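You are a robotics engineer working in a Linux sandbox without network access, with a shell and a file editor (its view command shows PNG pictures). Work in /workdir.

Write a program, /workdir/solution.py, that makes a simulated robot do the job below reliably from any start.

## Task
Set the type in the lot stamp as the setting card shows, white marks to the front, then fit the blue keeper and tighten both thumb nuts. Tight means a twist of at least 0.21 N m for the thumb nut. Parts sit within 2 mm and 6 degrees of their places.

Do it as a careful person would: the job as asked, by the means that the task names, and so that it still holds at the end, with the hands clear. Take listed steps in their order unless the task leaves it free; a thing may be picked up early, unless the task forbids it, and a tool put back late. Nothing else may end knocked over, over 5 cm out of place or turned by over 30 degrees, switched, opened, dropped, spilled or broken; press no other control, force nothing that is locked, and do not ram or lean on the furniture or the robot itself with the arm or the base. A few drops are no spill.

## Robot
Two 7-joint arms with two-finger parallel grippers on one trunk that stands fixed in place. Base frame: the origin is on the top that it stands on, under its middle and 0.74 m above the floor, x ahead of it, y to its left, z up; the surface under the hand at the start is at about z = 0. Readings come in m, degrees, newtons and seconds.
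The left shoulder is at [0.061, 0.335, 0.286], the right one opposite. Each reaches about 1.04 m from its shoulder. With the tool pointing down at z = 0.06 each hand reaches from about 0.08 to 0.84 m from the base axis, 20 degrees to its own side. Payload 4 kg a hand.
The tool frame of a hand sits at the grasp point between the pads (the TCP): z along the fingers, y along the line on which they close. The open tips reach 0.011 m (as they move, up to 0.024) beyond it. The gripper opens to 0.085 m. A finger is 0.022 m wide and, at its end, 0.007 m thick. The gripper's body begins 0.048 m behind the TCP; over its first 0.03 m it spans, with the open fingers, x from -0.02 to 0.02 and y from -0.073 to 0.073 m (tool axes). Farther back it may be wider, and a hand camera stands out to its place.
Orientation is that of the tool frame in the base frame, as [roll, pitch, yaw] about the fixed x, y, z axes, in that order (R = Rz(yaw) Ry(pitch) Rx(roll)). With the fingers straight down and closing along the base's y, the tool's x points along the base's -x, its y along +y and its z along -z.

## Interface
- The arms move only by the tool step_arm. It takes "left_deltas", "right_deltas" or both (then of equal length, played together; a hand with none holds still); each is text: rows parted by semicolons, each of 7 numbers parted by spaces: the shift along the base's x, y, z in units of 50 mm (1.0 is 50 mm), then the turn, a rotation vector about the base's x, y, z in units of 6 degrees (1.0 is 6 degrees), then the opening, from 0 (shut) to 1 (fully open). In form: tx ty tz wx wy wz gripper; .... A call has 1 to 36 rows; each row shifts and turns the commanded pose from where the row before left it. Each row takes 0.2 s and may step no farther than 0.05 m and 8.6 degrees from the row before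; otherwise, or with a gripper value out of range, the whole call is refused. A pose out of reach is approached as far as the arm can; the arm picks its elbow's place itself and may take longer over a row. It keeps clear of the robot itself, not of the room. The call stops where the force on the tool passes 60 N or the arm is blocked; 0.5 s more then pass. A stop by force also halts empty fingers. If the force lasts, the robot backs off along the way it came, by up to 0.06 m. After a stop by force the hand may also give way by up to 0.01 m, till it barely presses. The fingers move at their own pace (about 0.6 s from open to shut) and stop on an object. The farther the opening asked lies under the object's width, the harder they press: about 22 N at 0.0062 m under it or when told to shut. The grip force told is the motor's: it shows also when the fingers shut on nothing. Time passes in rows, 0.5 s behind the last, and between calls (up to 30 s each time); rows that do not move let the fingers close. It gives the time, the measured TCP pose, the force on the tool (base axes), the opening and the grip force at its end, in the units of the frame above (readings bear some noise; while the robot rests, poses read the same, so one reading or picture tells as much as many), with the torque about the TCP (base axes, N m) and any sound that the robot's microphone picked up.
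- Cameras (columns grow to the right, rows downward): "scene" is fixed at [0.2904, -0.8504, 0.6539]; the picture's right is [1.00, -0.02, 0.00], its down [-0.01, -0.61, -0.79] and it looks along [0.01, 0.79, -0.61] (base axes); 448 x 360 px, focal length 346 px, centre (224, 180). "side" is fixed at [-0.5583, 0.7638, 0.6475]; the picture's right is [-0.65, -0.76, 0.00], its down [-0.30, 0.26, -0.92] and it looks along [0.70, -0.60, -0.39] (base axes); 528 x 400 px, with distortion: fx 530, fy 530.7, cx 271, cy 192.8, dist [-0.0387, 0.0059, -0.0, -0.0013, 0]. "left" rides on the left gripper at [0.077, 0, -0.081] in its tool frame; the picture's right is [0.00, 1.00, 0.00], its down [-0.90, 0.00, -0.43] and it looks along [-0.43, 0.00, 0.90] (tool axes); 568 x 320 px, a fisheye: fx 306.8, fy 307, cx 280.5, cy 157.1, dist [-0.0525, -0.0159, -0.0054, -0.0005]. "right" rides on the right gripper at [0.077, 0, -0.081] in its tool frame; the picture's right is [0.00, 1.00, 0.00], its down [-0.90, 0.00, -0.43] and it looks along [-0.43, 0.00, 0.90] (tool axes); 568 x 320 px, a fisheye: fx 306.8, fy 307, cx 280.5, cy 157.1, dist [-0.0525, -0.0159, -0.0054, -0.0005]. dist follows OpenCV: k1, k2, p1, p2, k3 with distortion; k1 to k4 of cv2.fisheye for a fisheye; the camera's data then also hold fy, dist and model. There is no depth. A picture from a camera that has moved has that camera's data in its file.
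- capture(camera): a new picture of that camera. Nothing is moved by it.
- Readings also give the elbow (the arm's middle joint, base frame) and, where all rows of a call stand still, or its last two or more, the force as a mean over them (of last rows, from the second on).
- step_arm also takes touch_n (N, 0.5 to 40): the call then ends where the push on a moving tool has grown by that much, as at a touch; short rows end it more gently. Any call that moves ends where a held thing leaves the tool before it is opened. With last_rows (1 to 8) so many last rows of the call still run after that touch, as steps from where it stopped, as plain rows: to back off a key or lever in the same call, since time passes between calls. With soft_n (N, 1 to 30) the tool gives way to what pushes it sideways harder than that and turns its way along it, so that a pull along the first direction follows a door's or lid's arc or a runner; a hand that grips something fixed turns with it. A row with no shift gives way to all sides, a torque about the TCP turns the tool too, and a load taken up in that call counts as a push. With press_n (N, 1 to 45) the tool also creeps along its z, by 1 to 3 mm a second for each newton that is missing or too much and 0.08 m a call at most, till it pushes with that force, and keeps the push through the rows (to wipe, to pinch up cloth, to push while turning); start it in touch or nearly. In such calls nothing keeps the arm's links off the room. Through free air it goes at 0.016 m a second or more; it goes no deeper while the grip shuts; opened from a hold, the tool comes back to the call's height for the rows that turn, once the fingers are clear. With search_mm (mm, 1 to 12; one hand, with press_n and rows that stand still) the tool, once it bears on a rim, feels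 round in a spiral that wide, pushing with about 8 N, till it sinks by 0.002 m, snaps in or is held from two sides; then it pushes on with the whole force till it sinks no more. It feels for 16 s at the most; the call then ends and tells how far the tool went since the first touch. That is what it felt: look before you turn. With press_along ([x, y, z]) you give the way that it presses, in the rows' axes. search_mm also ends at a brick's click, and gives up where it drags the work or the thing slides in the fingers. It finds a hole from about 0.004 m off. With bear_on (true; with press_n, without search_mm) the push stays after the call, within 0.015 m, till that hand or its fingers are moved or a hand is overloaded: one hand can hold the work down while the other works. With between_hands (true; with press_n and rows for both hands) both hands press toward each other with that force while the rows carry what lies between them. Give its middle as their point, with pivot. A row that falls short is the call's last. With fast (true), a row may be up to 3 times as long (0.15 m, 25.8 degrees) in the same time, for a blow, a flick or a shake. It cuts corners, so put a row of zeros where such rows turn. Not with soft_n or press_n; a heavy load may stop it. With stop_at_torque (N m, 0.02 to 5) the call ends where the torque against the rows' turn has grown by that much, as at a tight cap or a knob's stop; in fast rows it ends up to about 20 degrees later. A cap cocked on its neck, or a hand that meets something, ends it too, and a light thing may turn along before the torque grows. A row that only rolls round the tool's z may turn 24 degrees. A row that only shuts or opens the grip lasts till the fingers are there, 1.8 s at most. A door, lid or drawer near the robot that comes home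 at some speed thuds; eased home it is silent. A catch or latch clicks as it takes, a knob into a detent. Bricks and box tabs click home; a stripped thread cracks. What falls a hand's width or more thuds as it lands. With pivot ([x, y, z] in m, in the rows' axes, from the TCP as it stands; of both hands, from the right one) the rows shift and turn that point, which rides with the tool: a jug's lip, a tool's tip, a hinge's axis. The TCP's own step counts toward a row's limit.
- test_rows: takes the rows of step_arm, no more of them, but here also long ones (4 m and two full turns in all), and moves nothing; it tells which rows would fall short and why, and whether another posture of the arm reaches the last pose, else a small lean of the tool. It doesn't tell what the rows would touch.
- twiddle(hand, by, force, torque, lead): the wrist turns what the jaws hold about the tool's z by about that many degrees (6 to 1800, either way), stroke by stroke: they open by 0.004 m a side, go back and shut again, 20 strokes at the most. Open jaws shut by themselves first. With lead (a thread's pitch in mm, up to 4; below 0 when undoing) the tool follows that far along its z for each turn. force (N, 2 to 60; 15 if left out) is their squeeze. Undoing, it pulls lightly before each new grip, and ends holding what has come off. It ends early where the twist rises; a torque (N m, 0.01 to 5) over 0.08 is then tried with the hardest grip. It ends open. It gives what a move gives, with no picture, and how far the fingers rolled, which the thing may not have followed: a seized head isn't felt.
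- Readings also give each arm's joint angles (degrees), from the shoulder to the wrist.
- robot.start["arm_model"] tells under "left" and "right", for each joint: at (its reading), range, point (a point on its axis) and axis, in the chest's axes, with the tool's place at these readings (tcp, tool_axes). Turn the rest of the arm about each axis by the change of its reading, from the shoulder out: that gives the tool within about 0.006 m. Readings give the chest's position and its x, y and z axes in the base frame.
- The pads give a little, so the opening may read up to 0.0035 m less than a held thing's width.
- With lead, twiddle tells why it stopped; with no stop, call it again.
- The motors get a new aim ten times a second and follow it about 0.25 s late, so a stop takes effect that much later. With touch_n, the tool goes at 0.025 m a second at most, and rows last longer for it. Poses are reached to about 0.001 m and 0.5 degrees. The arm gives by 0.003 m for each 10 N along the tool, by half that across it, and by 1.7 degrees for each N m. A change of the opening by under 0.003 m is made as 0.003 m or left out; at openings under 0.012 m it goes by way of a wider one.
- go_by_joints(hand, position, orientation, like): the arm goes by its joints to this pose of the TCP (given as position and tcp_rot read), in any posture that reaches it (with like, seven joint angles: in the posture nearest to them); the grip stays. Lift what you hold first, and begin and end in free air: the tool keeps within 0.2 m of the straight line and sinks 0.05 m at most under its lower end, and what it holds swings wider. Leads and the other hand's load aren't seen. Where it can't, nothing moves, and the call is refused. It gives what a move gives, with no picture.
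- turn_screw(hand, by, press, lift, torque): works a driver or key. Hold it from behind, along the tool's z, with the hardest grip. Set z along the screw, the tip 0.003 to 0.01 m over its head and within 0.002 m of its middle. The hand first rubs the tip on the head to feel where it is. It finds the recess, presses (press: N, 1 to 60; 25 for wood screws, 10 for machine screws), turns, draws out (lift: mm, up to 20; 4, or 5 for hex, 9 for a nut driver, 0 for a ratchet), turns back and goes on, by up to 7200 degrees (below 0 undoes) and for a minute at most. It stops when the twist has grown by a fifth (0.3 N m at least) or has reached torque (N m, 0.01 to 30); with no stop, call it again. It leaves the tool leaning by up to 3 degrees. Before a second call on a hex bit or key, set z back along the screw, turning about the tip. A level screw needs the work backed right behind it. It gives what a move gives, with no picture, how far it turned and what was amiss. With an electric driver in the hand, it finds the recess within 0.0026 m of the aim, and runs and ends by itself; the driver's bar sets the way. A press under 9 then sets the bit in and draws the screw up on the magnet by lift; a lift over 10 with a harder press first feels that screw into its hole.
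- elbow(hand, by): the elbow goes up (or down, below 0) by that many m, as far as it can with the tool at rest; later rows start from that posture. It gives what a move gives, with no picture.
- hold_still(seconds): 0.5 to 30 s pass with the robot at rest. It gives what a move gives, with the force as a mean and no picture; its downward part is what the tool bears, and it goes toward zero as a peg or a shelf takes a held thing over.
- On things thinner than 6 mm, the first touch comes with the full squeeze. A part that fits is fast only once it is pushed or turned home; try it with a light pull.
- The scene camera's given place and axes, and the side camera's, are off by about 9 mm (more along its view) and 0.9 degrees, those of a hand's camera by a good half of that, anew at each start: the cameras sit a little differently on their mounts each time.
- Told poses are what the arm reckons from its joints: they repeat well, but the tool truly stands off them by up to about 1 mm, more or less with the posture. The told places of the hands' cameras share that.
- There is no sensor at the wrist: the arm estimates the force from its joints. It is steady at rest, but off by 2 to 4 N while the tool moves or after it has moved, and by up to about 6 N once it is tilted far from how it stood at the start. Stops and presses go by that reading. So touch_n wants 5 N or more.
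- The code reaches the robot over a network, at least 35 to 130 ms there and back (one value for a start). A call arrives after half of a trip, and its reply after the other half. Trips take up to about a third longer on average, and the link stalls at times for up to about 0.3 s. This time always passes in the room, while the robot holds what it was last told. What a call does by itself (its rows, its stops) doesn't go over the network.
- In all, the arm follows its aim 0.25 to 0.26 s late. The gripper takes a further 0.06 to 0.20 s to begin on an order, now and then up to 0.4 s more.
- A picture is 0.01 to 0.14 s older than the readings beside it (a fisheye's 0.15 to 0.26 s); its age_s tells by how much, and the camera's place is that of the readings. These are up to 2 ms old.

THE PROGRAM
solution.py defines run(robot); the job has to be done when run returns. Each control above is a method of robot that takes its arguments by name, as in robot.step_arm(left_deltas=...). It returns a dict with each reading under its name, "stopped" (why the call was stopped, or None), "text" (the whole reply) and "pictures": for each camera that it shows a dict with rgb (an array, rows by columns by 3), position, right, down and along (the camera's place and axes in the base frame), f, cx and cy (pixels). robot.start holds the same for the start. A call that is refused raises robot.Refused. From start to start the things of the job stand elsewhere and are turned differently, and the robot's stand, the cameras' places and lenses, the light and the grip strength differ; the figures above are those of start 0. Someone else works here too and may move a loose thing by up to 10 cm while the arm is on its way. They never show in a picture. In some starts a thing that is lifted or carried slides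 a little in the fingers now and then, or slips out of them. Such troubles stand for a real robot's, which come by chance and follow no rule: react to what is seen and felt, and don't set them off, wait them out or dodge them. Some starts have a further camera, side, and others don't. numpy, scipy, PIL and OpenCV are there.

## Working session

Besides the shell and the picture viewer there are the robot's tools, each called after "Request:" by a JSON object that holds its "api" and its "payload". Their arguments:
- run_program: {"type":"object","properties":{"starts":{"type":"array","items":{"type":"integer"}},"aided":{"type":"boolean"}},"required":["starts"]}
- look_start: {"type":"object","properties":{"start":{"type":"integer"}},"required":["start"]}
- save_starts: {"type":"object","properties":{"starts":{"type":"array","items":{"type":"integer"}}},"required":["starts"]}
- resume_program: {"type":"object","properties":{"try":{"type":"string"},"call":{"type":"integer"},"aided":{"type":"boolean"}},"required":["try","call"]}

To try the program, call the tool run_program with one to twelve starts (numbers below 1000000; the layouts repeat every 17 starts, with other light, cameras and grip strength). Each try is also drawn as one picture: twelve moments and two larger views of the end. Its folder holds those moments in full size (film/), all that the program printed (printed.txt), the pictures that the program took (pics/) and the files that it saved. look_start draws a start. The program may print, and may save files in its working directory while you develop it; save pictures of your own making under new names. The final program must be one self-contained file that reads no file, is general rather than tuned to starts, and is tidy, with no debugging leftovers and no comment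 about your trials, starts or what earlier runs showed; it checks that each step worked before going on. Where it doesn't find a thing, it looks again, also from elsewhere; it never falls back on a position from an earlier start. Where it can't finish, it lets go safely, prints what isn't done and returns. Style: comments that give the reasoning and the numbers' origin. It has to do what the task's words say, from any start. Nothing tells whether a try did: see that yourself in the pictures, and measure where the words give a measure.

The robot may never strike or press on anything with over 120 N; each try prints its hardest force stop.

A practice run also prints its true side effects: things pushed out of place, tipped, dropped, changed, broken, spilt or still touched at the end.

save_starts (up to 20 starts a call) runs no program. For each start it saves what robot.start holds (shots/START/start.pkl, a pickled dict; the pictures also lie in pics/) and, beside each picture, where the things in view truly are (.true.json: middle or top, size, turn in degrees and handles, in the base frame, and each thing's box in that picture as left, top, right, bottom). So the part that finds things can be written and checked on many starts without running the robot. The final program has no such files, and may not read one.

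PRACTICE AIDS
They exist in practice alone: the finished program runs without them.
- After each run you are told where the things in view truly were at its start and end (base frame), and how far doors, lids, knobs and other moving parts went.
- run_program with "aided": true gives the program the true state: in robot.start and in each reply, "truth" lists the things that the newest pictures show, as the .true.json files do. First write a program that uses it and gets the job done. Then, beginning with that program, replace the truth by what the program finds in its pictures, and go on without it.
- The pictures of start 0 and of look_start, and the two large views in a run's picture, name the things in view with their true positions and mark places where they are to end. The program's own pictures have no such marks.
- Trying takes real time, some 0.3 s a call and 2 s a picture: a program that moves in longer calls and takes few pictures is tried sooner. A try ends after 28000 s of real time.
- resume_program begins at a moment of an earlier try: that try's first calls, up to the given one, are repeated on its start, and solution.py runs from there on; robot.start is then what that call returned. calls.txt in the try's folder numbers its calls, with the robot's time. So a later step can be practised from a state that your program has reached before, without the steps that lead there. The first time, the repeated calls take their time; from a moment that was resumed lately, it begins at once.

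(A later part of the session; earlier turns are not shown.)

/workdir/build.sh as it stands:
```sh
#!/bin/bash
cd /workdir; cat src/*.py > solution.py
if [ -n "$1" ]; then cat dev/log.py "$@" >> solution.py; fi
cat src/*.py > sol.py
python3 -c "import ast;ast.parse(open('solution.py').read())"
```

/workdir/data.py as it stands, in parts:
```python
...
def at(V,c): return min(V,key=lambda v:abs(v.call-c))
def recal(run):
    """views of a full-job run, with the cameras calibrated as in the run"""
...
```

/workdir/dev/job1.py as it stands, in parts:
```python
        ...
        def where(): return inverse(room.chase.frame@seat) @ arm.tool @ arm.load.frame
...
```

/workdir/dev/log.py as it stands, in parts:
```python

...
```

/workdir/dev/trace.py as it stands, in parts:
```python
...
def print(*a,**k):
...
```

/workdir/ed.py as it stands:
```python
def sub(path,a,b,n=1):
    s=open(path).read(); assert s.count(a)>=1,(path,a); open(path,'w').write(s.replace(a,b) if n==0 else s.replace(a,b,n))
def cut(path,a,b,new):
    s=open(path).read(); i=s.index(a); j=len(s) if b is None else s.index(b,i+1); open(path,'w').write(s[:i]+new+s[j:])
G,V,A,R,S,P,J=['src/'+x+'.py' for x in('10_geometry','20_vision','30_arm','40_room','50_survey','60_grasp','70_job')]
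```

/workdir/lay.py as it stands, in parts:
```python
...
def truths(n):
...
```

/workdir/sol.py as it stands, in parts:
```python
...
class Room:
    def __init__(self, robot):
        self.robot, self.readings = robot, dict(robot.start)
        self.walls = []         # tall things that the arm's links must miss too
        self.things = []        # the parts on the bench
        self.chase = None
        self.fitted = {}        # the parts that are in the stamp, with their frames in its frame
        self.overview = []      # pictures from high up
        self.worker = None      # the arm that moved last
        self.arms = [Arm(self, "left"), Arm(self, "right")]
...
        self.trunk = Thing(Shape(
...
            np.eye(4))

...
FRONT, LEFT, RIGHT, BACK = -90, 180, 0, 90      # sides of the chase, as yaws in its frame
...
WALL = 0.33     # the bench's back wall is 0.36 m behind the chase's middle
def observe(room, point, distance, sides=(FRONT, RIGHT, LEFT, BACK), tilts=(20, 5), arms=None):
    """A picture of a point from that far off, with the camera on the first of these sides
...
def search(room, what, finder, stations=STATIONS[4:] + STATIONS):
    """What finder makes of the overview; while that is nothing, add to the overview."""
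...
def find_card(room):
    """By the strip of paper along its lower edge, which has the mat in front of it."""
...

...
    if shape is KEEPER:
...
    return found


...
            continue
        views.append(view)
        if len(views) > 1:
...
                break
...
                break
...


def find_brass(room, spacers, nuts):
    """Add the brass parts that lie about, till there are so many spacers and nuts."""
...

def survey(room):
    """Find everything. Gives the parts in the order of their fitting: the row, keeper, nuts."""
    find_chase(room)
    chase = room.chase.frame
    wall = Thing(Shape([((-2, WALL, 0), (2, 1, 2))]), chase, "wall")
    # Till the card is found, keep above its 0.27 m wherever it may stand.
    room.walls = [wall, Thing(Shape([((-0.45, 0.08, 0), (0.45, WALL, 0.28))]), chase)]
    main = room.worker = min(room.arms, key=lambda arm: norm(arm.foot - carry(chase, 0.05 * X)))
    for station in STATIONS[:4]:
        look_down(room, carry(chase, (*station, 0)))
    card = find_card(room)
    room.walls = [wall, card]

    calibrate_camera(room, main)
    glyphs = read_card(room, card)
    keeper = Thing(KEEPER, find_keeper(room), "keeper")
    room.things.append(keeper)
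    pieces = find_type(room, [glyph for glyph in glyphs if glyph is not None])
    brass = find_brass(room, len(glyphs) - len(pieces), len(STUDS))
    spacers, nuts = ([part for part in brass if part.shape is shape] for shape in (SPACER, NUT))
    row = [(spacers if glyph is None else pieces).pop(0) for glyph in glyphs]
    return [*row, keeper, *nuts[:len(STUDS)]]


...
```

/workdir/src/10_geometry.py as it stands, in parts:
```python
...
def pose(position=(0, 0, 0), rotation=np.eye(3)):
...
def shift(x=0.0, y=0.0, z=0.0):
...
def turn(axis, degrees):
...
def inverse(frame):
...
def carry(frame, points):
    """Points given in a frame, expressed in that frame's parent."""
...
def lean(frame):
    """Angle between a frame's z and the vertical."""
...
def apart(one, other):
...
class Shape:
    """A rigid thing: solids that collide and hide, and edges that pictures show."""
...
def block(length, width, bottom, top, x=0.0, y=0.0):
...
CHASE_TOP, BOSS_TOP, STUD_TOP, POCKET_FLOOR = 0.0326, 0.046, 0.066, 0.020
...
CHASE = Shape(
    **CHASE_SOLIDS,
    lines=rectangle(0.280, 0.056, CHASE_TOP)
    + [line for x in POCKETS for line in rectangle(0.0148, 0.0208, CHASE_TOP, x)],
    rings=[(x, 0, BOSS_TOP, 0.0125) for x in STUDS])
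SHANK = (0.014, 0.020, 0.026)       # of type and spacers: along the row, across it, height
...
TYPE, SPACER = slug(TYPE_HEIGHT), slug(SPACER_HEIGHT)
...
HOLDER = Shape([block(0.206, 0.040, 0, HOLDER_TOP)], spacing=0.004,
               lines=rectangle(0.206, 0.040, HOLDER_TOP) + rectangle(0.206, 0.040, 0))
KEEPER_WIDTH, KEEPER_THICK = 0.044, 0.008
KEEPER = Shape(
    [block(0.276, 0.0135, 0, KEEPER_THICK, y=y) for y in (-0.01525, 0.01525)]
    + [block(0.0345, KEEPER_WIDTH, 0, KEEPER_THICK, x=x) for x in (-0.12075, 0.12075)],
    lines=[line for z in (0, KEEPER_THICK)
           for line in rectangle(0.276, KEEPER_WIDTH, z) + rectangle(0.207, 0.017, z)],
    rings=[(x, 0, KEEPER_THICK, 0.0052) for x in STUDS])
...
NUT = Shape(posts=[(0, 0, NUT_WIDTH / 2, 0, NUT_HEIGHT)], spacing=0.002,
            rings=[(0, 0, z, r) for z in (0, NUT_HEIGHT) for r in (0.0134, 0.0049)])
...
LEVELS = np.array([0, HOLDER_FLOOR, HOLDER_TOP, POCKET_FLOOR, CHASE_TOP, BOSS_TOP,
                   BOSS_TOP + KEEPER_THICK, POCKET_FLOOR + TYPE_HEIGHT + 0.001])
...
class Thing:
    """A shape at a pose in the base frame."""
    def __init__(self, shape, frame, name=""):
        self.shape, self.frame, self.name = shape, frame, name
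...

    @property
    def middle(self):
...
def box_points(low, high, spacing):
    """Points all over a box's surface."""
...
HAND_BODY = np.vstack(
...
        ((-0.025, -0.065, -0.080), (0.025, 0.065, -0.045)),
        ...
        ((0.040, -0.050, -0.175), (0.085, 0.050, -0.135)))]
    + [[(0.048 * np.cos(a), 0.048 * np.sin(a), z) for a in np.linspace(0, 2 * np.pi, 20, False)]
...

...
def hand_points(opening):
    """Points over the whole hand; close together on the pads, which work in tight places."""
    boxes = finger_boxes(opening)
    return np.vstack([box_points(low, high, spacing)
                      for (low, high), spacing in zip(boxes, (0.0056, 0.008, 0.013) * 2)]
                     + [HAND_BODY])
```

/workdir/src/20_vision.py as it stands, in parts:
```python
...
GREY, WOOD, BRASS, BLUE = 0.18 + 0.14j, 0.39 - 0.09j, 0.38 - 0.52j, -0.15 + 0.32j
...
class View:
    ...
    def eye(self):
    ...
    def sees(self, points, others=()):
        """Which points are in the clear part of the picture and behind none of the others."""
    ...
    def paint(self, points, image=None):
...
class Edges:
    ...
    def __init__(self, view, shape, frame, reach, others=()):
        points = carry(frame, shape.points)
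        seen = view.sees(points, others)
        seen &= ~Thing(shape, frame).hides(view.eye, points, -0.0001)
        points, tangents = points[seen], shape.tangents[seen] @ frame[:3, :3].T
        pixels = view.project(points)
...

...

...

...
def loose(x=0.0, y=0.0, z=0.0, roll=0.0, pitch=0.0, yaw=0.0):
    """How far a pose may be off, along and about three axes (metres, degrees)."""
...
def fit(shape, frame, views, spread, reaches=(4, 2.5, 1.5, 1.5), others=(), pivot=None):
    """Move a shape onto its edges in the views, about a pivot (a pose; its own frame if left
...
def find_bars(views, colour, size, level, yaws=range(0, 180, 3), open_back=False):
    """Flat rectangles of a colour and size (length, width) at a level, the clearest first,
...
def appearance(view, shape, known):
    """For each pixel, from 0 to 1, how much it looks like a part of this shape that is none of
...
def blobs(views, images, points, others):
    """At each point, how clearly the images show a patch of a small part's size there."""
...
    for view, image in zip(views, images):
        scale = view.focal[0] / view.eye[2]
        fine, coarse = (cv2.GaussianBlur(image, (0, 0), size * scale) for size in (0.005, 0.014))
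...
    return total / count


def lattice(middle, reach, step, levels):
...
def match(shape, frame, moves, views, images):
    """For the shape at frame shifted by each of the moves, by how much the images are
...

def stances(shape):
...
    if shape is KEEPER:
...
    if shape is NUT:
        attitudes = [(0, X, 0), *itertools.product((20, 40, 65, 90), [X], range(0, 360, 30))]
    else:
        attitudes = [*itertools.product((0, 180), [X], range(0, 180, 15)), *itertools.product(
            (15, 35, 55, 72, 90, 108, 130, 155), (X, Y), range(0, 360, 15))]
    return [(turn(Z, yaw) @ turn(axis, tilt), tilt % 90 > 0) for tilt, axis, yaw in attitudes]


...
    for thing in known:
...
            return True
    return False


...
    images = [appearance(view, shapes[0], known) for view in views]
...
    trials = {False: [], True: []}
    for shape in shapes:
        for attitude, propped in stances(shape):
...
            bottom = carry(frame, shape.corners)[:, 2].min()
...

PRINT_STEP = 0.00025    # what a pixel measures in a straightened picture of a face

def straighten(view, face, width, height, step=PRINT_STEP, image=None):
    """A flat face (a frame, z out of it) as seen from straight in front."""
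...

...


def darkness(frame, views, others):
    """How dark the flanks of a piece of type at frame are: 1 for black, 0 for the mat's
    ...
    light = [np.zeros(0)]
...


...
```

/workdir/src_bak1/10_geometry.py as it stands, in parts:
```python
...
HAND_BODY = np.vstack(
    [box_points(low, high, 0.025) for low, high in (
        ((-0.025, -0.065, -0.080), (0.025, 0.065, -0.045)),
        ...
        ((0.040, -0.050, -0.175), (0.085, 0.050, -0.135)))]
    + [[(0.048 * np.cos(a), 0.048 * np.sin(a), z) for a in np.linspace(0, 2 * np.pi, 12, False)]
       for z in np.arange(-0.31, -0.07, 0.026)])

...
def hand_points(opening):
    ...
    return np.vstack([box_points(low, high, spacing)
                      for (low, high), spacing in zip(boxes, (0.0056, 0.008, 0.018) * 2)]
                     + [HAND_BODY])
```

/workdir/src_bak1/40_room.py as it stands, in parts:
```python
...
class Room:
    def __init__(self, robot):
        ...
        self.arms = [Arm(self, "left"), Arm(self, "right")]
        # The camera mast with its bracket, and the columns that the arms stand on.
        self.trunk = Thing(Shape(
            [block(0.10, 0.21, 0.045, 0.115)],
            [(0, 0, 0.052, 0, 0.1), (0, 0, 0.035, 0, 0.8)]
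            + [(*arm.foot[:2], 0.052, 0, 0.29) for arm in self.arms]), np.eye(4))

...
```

```bash
cd /workdir
cat > e.py <<'E'
from ed import *
cut(V,'def stances(shape):','PRINT_STEP = ','''def stances(shape):
    """The turns in which a part may come to rest, and whether it then needs a prop."""
    if shape is KEEPER:
        # One end on a stud tilts it by 14 degrees; its heading is roughly known.
        return [(turn(Z, yaw) @ turn(Y, pitch) @ turn(X, roll), bool(pitch or roll))
                for yaw in (-4, -2, 0, 2, 4) for pitch in range(-16, 17, 4)
                for roll in range(-60, 61, 15)]
    if shape is NUT:
        attitudes = [(0, X, 0), *itertools.product((20, 40, 65, 90), [X], range(0, 360, 30))]
    else:
        attitudes = [*itertools.product((0, 180), [X], range(0, 180, 15)), *itertools.product(
            (15, 35, 55, 72, 90, 108, 130, 155), (X, Y), range(0, 360, 15))]
    return [(turn(Z, yaw) @ turn(axis, tilt), tilt % 90 > 0) for tilt, axis, yaw in attitudes]


def is_sunk(part, known):
    """Whether a part would be inside another thing. Chase and holders are open down the middle."""
    for thing in known:
        local = carry(inverse(thing.frame) @ part.frame, part.shape.core)
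        solid = (np.abs(local[:, 1]) > SHANK[1] / 2) | (thing.shape not in (CHASE, HOLDER))
        if (solid & (thing.shape.distance(local) < 0)).any():
            return True
    return False


def recognise(shapes, place, views, known):
    """The part near a place (a pose) that best explains the views; how clearly it stands out
    in them (0 to 1); and the support of its outline."""
    images = [appearance(view, shapes[0], known) for view in views]
    reach = 0.03 if KEEPER in shapes else 0.01
    if KEEPER not in shapes:
        points = lattice(place[:2, 3], 0.024, 0.003, np.arange(0.006, 0.08, 0.003))
        place = pose(points[blobs(views, images, points, ()).argmax()])
    trials = {False: [], True: []}
    for shape in shapes:
        for attitude, propped in stances(shape):
            frame = place @ attitude @ shift(*-shape.middle)
            bottom = carry(frame, shape.corners)[:, 2].min()
            # Unpropped, it lies on one of the level tops that there are.
            heights = reach * np.linspace(-1.2, 1.2, 13) if propped else LEVELS - bottom
            heights = heights[(np.abs(heights) < 2 * reach) & (heights > -bottom - 0.002)]
            if not len(heights):
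                continue
            moves = lattice((0, 0), reach, reach / 10, heights)
            cover = match(shape, frame, moves, views, images)
            for height in [moves[cover.argmax(), 2]] if propped else heights:
                best = np.where(moves[:, 2] == height, cover, -1).argmax()
                trials[propped].append((cover[best], Thing(shape, pose(moves[best]) @ frame)))
    results = []
    for propped, found in trials.items():
        spread = loose(0.004, 0.004, 0.003, 10, 10, 10) if propped else loose(0.004, 0.004, yaw=10)
        parts = (part for _, part in sorted(found, key=lambda trial: -trial[0]))
        for part in itertools.islice((part for part in parts if not is_sunk(part, known)), 12):
            part.frame, support = fit(part.shape, part.frame, views, spread, others=known,
                                      pivot=pose(part.middle))
            # The small parts show about as much as a square of 25 mm.
            cover = match(part.shape, part.frame, np.zeros((1, 3)), views, images)[0] / 0.025
            results.append((part, cover, support, propped))
    most = max([0.1] + [result[1] for result in results])
    # A propped pose has more freedom to fit by chance, so it must do clearly better.
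    return max(results, key=lambda r: 2 * r[1] / most + r[2] - 0.12 * r[3],
               default=(None, 0, 0))[:3]


''')
sub(V,'''        seen = view.sees(points, others)
        total, count = total + seen * view.paint(points, fine - coarse), count + seen
''','''        trust = view.sees(points, others) * (view.eye[2] / norm(points - view.eye, axis=1)) ** 2
        total, count = total + trust * view.paint(points, fine - coarse), count + trust
''')
sub(V,"total, count = 0, 0.5\n","total, count = 0, 0.4\n")
sub(V,'''def darkness(frame''','''def find_stud(view, top):
    """Where a stud's bright top is, within 5 mm of that frame; None if it is not there.
    Against the blue keeper it shows best in red."""
    patch = np.log(straighten(view, top, 0.021, 0.021)[..., 0] + 4)
    radius = PRINT_STEP * np.hypot(*np.mgrid[-21.5:22, -21.5:22])
    # Its chamfer leaves a flat of 3.4 mm radius.
    disc, ring = radius < 0.0032, (radius > 0.0037) & (radius < 0.0052)
    template = (disc / disc.sum() - ring / ring.sum()).astype(np.float32)
    _, contrast, _, (column, row) = cv2.minMaxLoc(cv2.matchTemplate(patch, template, cv2.TM_CCORR))
    return carry(top, PRINT_STEP * np.array([column - 20, 20 - row, 0])) if contrast > 0.3 else None


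def darkness(frame''')
sub(R,'''        # The camera mast with its bracket, and the columns that the arms stand on.
        self.trunk = Thing(Shape(
            [block(0.10, 0.21, 0.045, 0.115)],
            [(0, 0, 0.052, 0, 0.1), (0, 0, 0.035, 0, 0.8)]
            + [(*arm.foot[:2], 0.052, 0, 0.29) for arm in self.arms]), np.eye(4))''','''        # As the hand cameras show it: a plate on a pedestal, a mast that leans back from
        # that, and the columns that the arms stand on.
        self.trunk = Thing(Shape(
            [((-0.12, -0.03, 0.088), (0.075, 0.03, 0.109)), ((-0.3, -0.025, 0.1), (0.03, 0.025, 0.8))],
            [(0, 0, 0.049, 0, 0.09)] + [(*arm.foot[:2], 0.052, 0, 0.29) for arm in self.arms]),
            np.eye(4))''')
sub(G,"[box_points(low, high, 0.025) for low, high in (","[box_points(low, high, 0.013) for low, high in (")
sub(G,"np.linspace(0, 2 * np.pi, 12, False)]\n       for z in np.arange(-0.31, -0.07, 0.026)])","np.linspace(0, 2 * np.pi, 20, False)]\n       for z in np.r_[-0.31:-0.2:0.03, -0.19:-0.07:0.014]])")
sub(G,"(0.0056, 0.008, 0.018) * 2","(0.0056, 0.008, 0.013) * 2")
sub(G,'''        self.glyph = None       # of a piece of type: its sign, as the card prints it
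''','''        self.glyph = None       # of a piece of type: its sign, as the card prints it,
        self.tumbled = False    # and whether its front has yet to be found again
''')
cut(S,'def sightings(','def survey(','''def sightings(room, views, shape):
    """Places where the views show what may be a part of this shape that is not yet known,
    as (how clearly, pose), the clearest first."""
    if shape is KEEPER:
        return [(contrast, shift(z=0.03) @ frame)
                for contrast, frame in find_bars(views, BLUE, (0.276, KEEPER_WIDTH), 0.02)]
    points = lattice((0, 0), 0.7, 0.005, (0.012, 0.04))
    points = carry(room.chase.frame, points[(points[:, 1] < WALL) & (points[:, 1] > -0.45)])
    images = [appearance(view, shape, room.things) for view in views]
    strength, found = blobs(views, images, points, [room.trunk, *room.walls]), []
    # Brass gives about 0.3 and type 0.12 to 0.3; seats and shadows give up to 0.13.
    while strength.max() > 0.07:
        peak = points[strength.argmax()]
        found.append((strength.max(), pose(peak)))
        strength[norm(points[:, :2] - peak[:2], axis=1) < 0.03] = 0
    return found


def study(room, shapes, place):
    """The part at a place, from close pictures of two or more sides; None if there is none."""
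    point, size = place[:3, 3], shapes[0].radius
    known = [thing for thing in room.obstacles if thing.distance(point) < 0.13 + size]
    views, part, cover, support = [], None, 0, 0
    for distance, side in itertools.product((0.2, 0.3), (RIGHT, FRONT, LEFT, BACK)):
        view = observe(room, point, distance + size, (side,), (0, 15, -15, 35))
        if view is None or not view.sees(point[None], [room.trunk, *room.walls]).all():
            continue
        views.append(view)
        if len(views) > 1:
            part, cover, support = recognise(shapes, place, views, known)
            if cover < 0.15 or len(views) == 4:
                break
            # Two views do for a part that is plainly flat on the bench.
            on_bench = abs(carry(part.frame, part.shape.corners)[:, 2].min()) < 0.0005
            if support > 0.72 and (len(views) == 3 or on_bench and lean(part.frame) % 90 < 0.5):
                break
    return part if support > 0.55 and cover > 0.2 else None


def find_brass(room, spacers, nuts):
    """Add the brass parts that lie about, till there are so many spacers and nuts."""
    tried = []

    def finder(views):
        while True:
            brass = [thing for thing in room.things if thing.shape in (SPACER, NUT)]
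            kinds = [thing.shape for thing in brass]
            if kinds.count(SPACER) >= spacers and kinds.count(NUT) >= nuts:
                return brass
            places = [place for strength, place in sightings(room, views, NUT) if strength > 0.12
                      and all(apart(place, other) > 0.01 for other in tried[:-1] + tried[-1:])]
            if not places:
                return None
            tried.append(places[0])
            part = study(room, (SPACER, NUT), places[0])
            if part:
                part.name = "thumb nut" if part.shape is NUT else "spacer"
                room.things.append(part)

    return search(room, "the spacers and the thumb nuts", finder)


''')
sub(S,"tried[:-1] + tried[-1:]","tried")
E
python3 e.py; ./build.sh dev/trace.py; sed -i 's/P+(.008,-.008,0),W/pose(P+(.008,-.008,0)),W/' t11.py; python3 t11.py 3 | cut -c1-80 | awk '{print}' | grep -v "90 | .* 90 cov"
cat > t12.py <<'E'
from data import *
import glob,time,sys
for run in ['029_start%d'%i for i in(5,6,7,8)]+['030_start%d'%i for i in (1,10,11,16)]+['028_start0','028_start2','026_start3']:
    room,V,F=recal(run); n=int(run.split('start')[1]); T=lay.truths(n)
    L=open(f'runs/{run}/trace.txt').read().split('\n'); cs=[int(l.split('#')[1].split()[0]) for l in L if 'look_down' in l][:4]
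    room.overview=[at(V,c) for c in cs]; room.things=[room.chase]
    room.walls=[Thing(Shape([((-2, WALL, 0), (2, 1, 2))]), F)]; room.walls.append(find_card(room))
    B=[np.array(t['centre']) for t in T if 'spacer' in t['name'] or 'nut' in t['name']]; t0=time.time()
    out=[]
    for s,p in sightings(room,room.overview,NUT):
        d=min(norm(b[:2]-p[:2,3]) for b in B); out.append('%.2f%s'%(s,'*%d'%(d*1000) if d<.02 else str((carry(inverse(F),p[:3,3])*100).round().astype(int)[:2])))
    print(run,'%.1fs'%(time.time()-t0),' '.join(out))
    for l in L:
        if 'sight' in l and '(-12' in l[:35] or 'sight (1' in l and l.split('(')[1][:2] in('11','12'):
            c=int(l.split('#')[1].split()[0]); z=float(l.split('(')[1].split('|')[0].split()[2]); x=np.sign(float(l.split('(')[1].split()[0]))*.122
            if z>85 and c<800:
                import sol; m=cv2.minMaxLoc; got=[]
                cv2.minMaxLoc=lambda a:(got.append(m(a)),got[-1])[1]
                r=find_stud(at(V,c),F@shift(x,0,STUD_TOP)); find_stud(at(V,c),F@shift(x+.012,0.003,STUD_TOP)); cv2.minMaxLoc=m
                print('     stud',c,(carry(inverse(F),r)*1000).round(1) if r is not None else None,'%.2f off %.2f'%(got[0][1],got[1][1]))
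E
python3 t12.py
```

```text
ter g type [17. 19. 52.] 0 | [ 1.5  1.  -0.4] 0 cov 0.32 sup 0.67 2.5s 0.14 0.14
 four type [-170.  -59.   11.] 90 | [ 1.2  1.7 -0.1] 93 cov 0.53 sup 0.80 1.9s 0
 five type [-302. -111.   18.] 135 | [ 1.1  0.8 -0.6] 134 cov 0.64 sup 0.62 2.2s
e two type [331.  35.  35.] 0 | [ 1.7 -0.3  0. ] 0 cov 0.45 sup 0.79 2.3s 0.21* 
ass spacer [ 61. -21.  50.] 0 | [ 0.7  0.5 -0.4] 0 cov 0.59 sup 0.94 2.6s 0.44* 
three type [ 75. -23.  52.] 0 | [ 0.8 -0.2 -0.4] 0 cov 0.31 sup 0.81 2.7s 0.17* 
e two type [312.  17.  35.] 0 | [ 0.8 -0.3  0. ] 0 cov 0.43 sup 0.83 2.5s 0.22* 
seven type [-197.  -35.   19.] 0 | [1.  0.4 0. ] 0 cov 0.49 sup 0.89 2.2s 0.32* 
029_start5 0.3s 0.49*4 0.48*2 0.47*1 0.41*1 0.19[29 -5] 0.18[29  0] 0.11[14 -6] 0.07[ 16 -15]
     stud 509 [-123.    0.   66.] 0.77 off 0.30
     stud 550 [121.8   0.5  66. ] 0.65 off 0.45
029_start6 0.5s 0.50*1 0.48*0 0.48*3 0.44*3 0.16[ 25 -16] 0.10[ 14 -15]
     stud 452 [-121.2   -0.3   66. ] 0.78 off 0.30
     stud 491 [-121.2   -0.3   66. ] 0.84 off 0.21
     stud 530 [-121.    -0.3   66. ] 0.84 off 0.30
     stud 569 [-121.2   -0.3   66. ] 0.85 off 0.29
     stud 608 [-121.2   -0.3   66. ] 0.87 off 0.32
     stud 647 [-121.    -0.3   66. ] 0.91 off 0.26
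     stud 686 [-121.2   -0.5   66. ] 0.84 off 0.30
     stud 725 [-120.8   -0.3   66. ] 0.84 off 0.29
029_start7 0.7s 0.48*3 0.48*2 0.47*2 0.47*2 0.12[ 24 -16] 0.11[23 -3] 0.10[ 19 -10]
029_start8 0.3s 0.47*4 0.45*1 0.45*3 0.43*3 0.16[38 15] 0.14[ 22 -14] 0.13[20 -7]
     stud 468 [-122.5    0.3   66. ] 0.85 off 0.19
     stud 509 [122.3  -0.5  66. ] 0.70 off 0.32
030_start1 0.6s 0.49*2 0.47*1 0.47*3 0.47*4 0.20[47 -5] 0.16[ 30 -10] 0.07[ 26 -16]
030_start10 0.9s 0.49*2 0.45*5 0.43*2 0.43*4 0.16[31 -3] 0.15[33 -7] 0.11[ 21 -14] 0.11[14 -7]
030_start11 1.1s 0.51*0 0.51*2 0.50*1 0.48*2 0.15[ 27 -16] 0.09[  9 -19] 0.08[  9 -10] 0.07[15  7]
     stud 704 [-122.2    0.    66. ] 0.53 off 0.45
     stud 747 [122.8  -0.2  66. ] 0.86 off 0.24
     stud 785 [122.5   0.   66. ] 0.59 off 0.37
030_start16 1.0s 0.52*0 0.51*2 0.44*4 0.31*2 0.19[32 -8] 0.14[ 23 -16] 0.09[11 -7]
028_start0 0.4s 0.45*3 0.40*0 0.40*2 0.37*3 0.15[ 26 -10] 0.13[ 18 -10] 0.09[44 -1] 0.07[  0 -11]
028_start2 0.4s 0.50*3 0.50*1 0.48*2 0.44*2 0.16[28 10] 0.12[17 -6] 0.12[41 -3] 0.08[  9 -10]
026_start3 0.6s 0.49*2 0.49*1 0.48*1 0.45*4 0.13[32 -3] 0.08[ 9 -9] 0.07[ 10 -15]
```

```bash
cd /workdir && ls -la . src dev && wc -l src/* && cat build.sh ed.py
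```

```text
.:
total 1608
drwxr-xr-x  9 agent agent    4096 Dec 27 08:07 .
drwxr-xr-x 22 root  root     4096 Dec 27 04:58 ..
-rwxr-xr-x  1 agent agent     196 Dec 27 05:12 build.sh
-rw-r--r--  1 agent agent    3643 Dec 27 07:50 data.py
drwxr-xr-x  2 agent agent    4096 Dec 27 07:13 dev
-rw-r--r--  1 agent agent     732 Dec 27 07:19 drops.py
-rw-r--r--  1 agent agent    2719 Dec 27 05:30 dry.py
-rw-r--r--  1 agent agent     676 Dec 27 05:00 dump.py
-rw-r--r--  1 agent agent     685 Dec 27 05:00 dump2.py
-rw-r--r--  1 agent agent    9350 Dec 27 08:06 e.py
-rw-r--r--  1 agent agent     407 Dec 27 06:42 ed.py
-rw-r--r--  1 agent agent    2004 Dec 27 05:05 fitchase.py
-rw-r--r--  1 agent agent    3178 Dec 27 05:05 geo.py
-rw-r--r--  1 agent agent     176 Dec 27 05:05 he_left0.npy
-rw-r--r--  1 agent agent    1705 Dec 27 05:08 kin.py
-rw-r--r--  1 agent agent    1356 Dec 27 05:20 lay.py
-rw-r--r--  1 agent agent     869 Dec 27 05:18 lg.py
-rw-r--r--  1 agent agent     846 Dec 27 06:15 lg2.py
-rw-r--r--  1 agent agent    1440 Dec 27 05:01 lib0.py
-rw-r--r--  1 agent agent 1254943 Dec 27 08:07 m.png
-rw-r--r--  1 agent agent    1491 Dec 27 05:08 m1.py
-rw-r--r--  1 agent agent    3888 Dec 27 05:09 m2.py
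-rw-r--r--  1 agent agent    2969 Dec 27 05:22 mock.py
drwxr-xr-x  2 agent agent    4096 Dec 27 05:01 pics
drwxr-xr-x 56 agent agent    4096 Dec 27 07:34 runs
drwxr-xr-x 19 agent agent    4096 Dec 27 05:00 shots
-rw-r--r--  1 agent agent     471 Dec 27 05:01 show.py
-rw-r--r--  1 agent agent   96906 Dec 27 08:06 sol.py
-rw-r--r--  1 agent agent  101648 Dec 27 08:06 solution.py
drwxr-xr-x  2 agent agent    4096 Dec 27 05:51 src
drwxr-xr-x  2 agent agent    4096 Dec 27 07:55 src_bak1
drwxr-xr-x  3 agent agent    4096 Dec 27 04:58 start0
-rw-r--r--  1 agent agent    1057 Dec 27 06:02 t1.py
-rw-r--r--  1 agent agent     791 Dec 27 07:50 t10.py
-rw-r--r--  1 agent agent    1124 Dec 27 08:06 t11.py
-rw-r--r--  1 agent agent    1598 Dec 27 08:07 t12.py
-rw-r--r--  1 agent agent    1036 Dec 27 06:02 t2.py
-rw-r--r--  1 agent agent     824 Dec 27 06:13 t3.py
-rw-r--r--  1 agent agent    1530 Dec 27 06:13 t4.py
-rw-r--r--  1 agent agent     474 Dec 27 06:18 t5.py
-rw-r--r--  1 agent agent     968 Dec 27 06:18 t6.py
-rw-r--r--  1 agent agent    1681 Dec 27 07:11 t7.py
-rw-r--r--  1 agent agent     989 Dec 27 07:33 t8.py
-rw-r--r--  1 agent agent     686 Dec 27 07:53 t9.py
-rw-r--r--  1 agent agent     605 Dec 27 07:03 tr.py

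dev:
total 44
drwxr-xr-x 2 agent agent 4096 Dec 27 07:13 .
drwxr-xr-x 9 agent agent 4096 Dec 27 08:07 ..
-rw-r--r-- 1 agent agent 2032 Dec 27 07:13 drops.py
-rw-r--r-- 1 agent agent 1464 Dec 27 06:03 job0.py
-rw-r--r-- 1 agent agent 2245 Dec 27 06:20 job1.py
-rw-r--r-- 1 agent agent  809 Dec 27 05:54 lift0.py
-rw-r--r-- 1 agent agent 1047 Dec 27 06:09 log.py
-rw-r--r-- 1 agent agent   57 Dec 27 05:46 only_survey.py
-rw-r--r-- 1 agent agent  969 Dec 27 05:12 survey0.py
-rw-r--r-- 1 agent agent 1578 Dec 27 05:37 survey1.py
-rw-r--r-- 1 agent agent 3695 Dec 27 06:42 trace.py

src:
total 116
drwxr-xr-x 2 agent agent  4096 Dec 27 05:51 .
drwxr-xr-x 9 agent agent  4096 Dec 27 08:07 ..
-rw-r--r-- 1 agent agent   389 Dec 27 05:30 00_head.py
-rw-r--r-- 1 agent agent 13842 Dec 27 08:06 10_geometry.py
-rw-r--r-- 1 agent agent 24524 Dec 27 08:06 20_vision.py
-rw-r--r-- 1 agent agent 17483 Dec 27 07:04 30_arm.py
-rw-r--r-- 1 agent agent  2647 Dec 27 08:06 40_room.py
-rw-r--r-- 1 agent agent 14208 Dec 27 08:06 50_survey.py
-rw-r--r-- 1 agent agent  7455 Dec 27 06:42 60_grasp.py
-rw-r--r-- 1 agent agent 16358 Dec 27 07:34 70_job.py
   15 src/00_head.py
  324 src/10_geometry.py
  470 src/20_vision.py
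  353 src/30_arm.py
   57 src/40_room.py
  292 src/50_survey.py
  160 src/60_grasp.py
  371 src/70_job.py
 2042 total
#!/bin/bash
cd /workdir; cat src/*.py > solution.py
if [ -n "$1" ]; then cat dev/log.py "$@" >> solution.py; fi
cat src/*.py > sol.py
python3 -c "import ast;ast.parse(open('solution.py').read())"
def sub(path,a,b,n=1):
    s=open(path).read(); assert s.count(a)>=1,(path,a); open(path,'w').write(s.replace(a,b) if n==0 else s.replace(a,b,n))
def cut(path,a,b,new):
    s=open(path).read(); i=s.index(a); j=len(s) if b is None else s.index(b,i+1); open(path,'w').write(s[:i]+new+s[j:])
G,V,A,R,S,P,J=['src/'+x+'.py' for x in('10_geometry','20_vision','30_arm','40_room','50_survey','60_grasp','70_job')]
```

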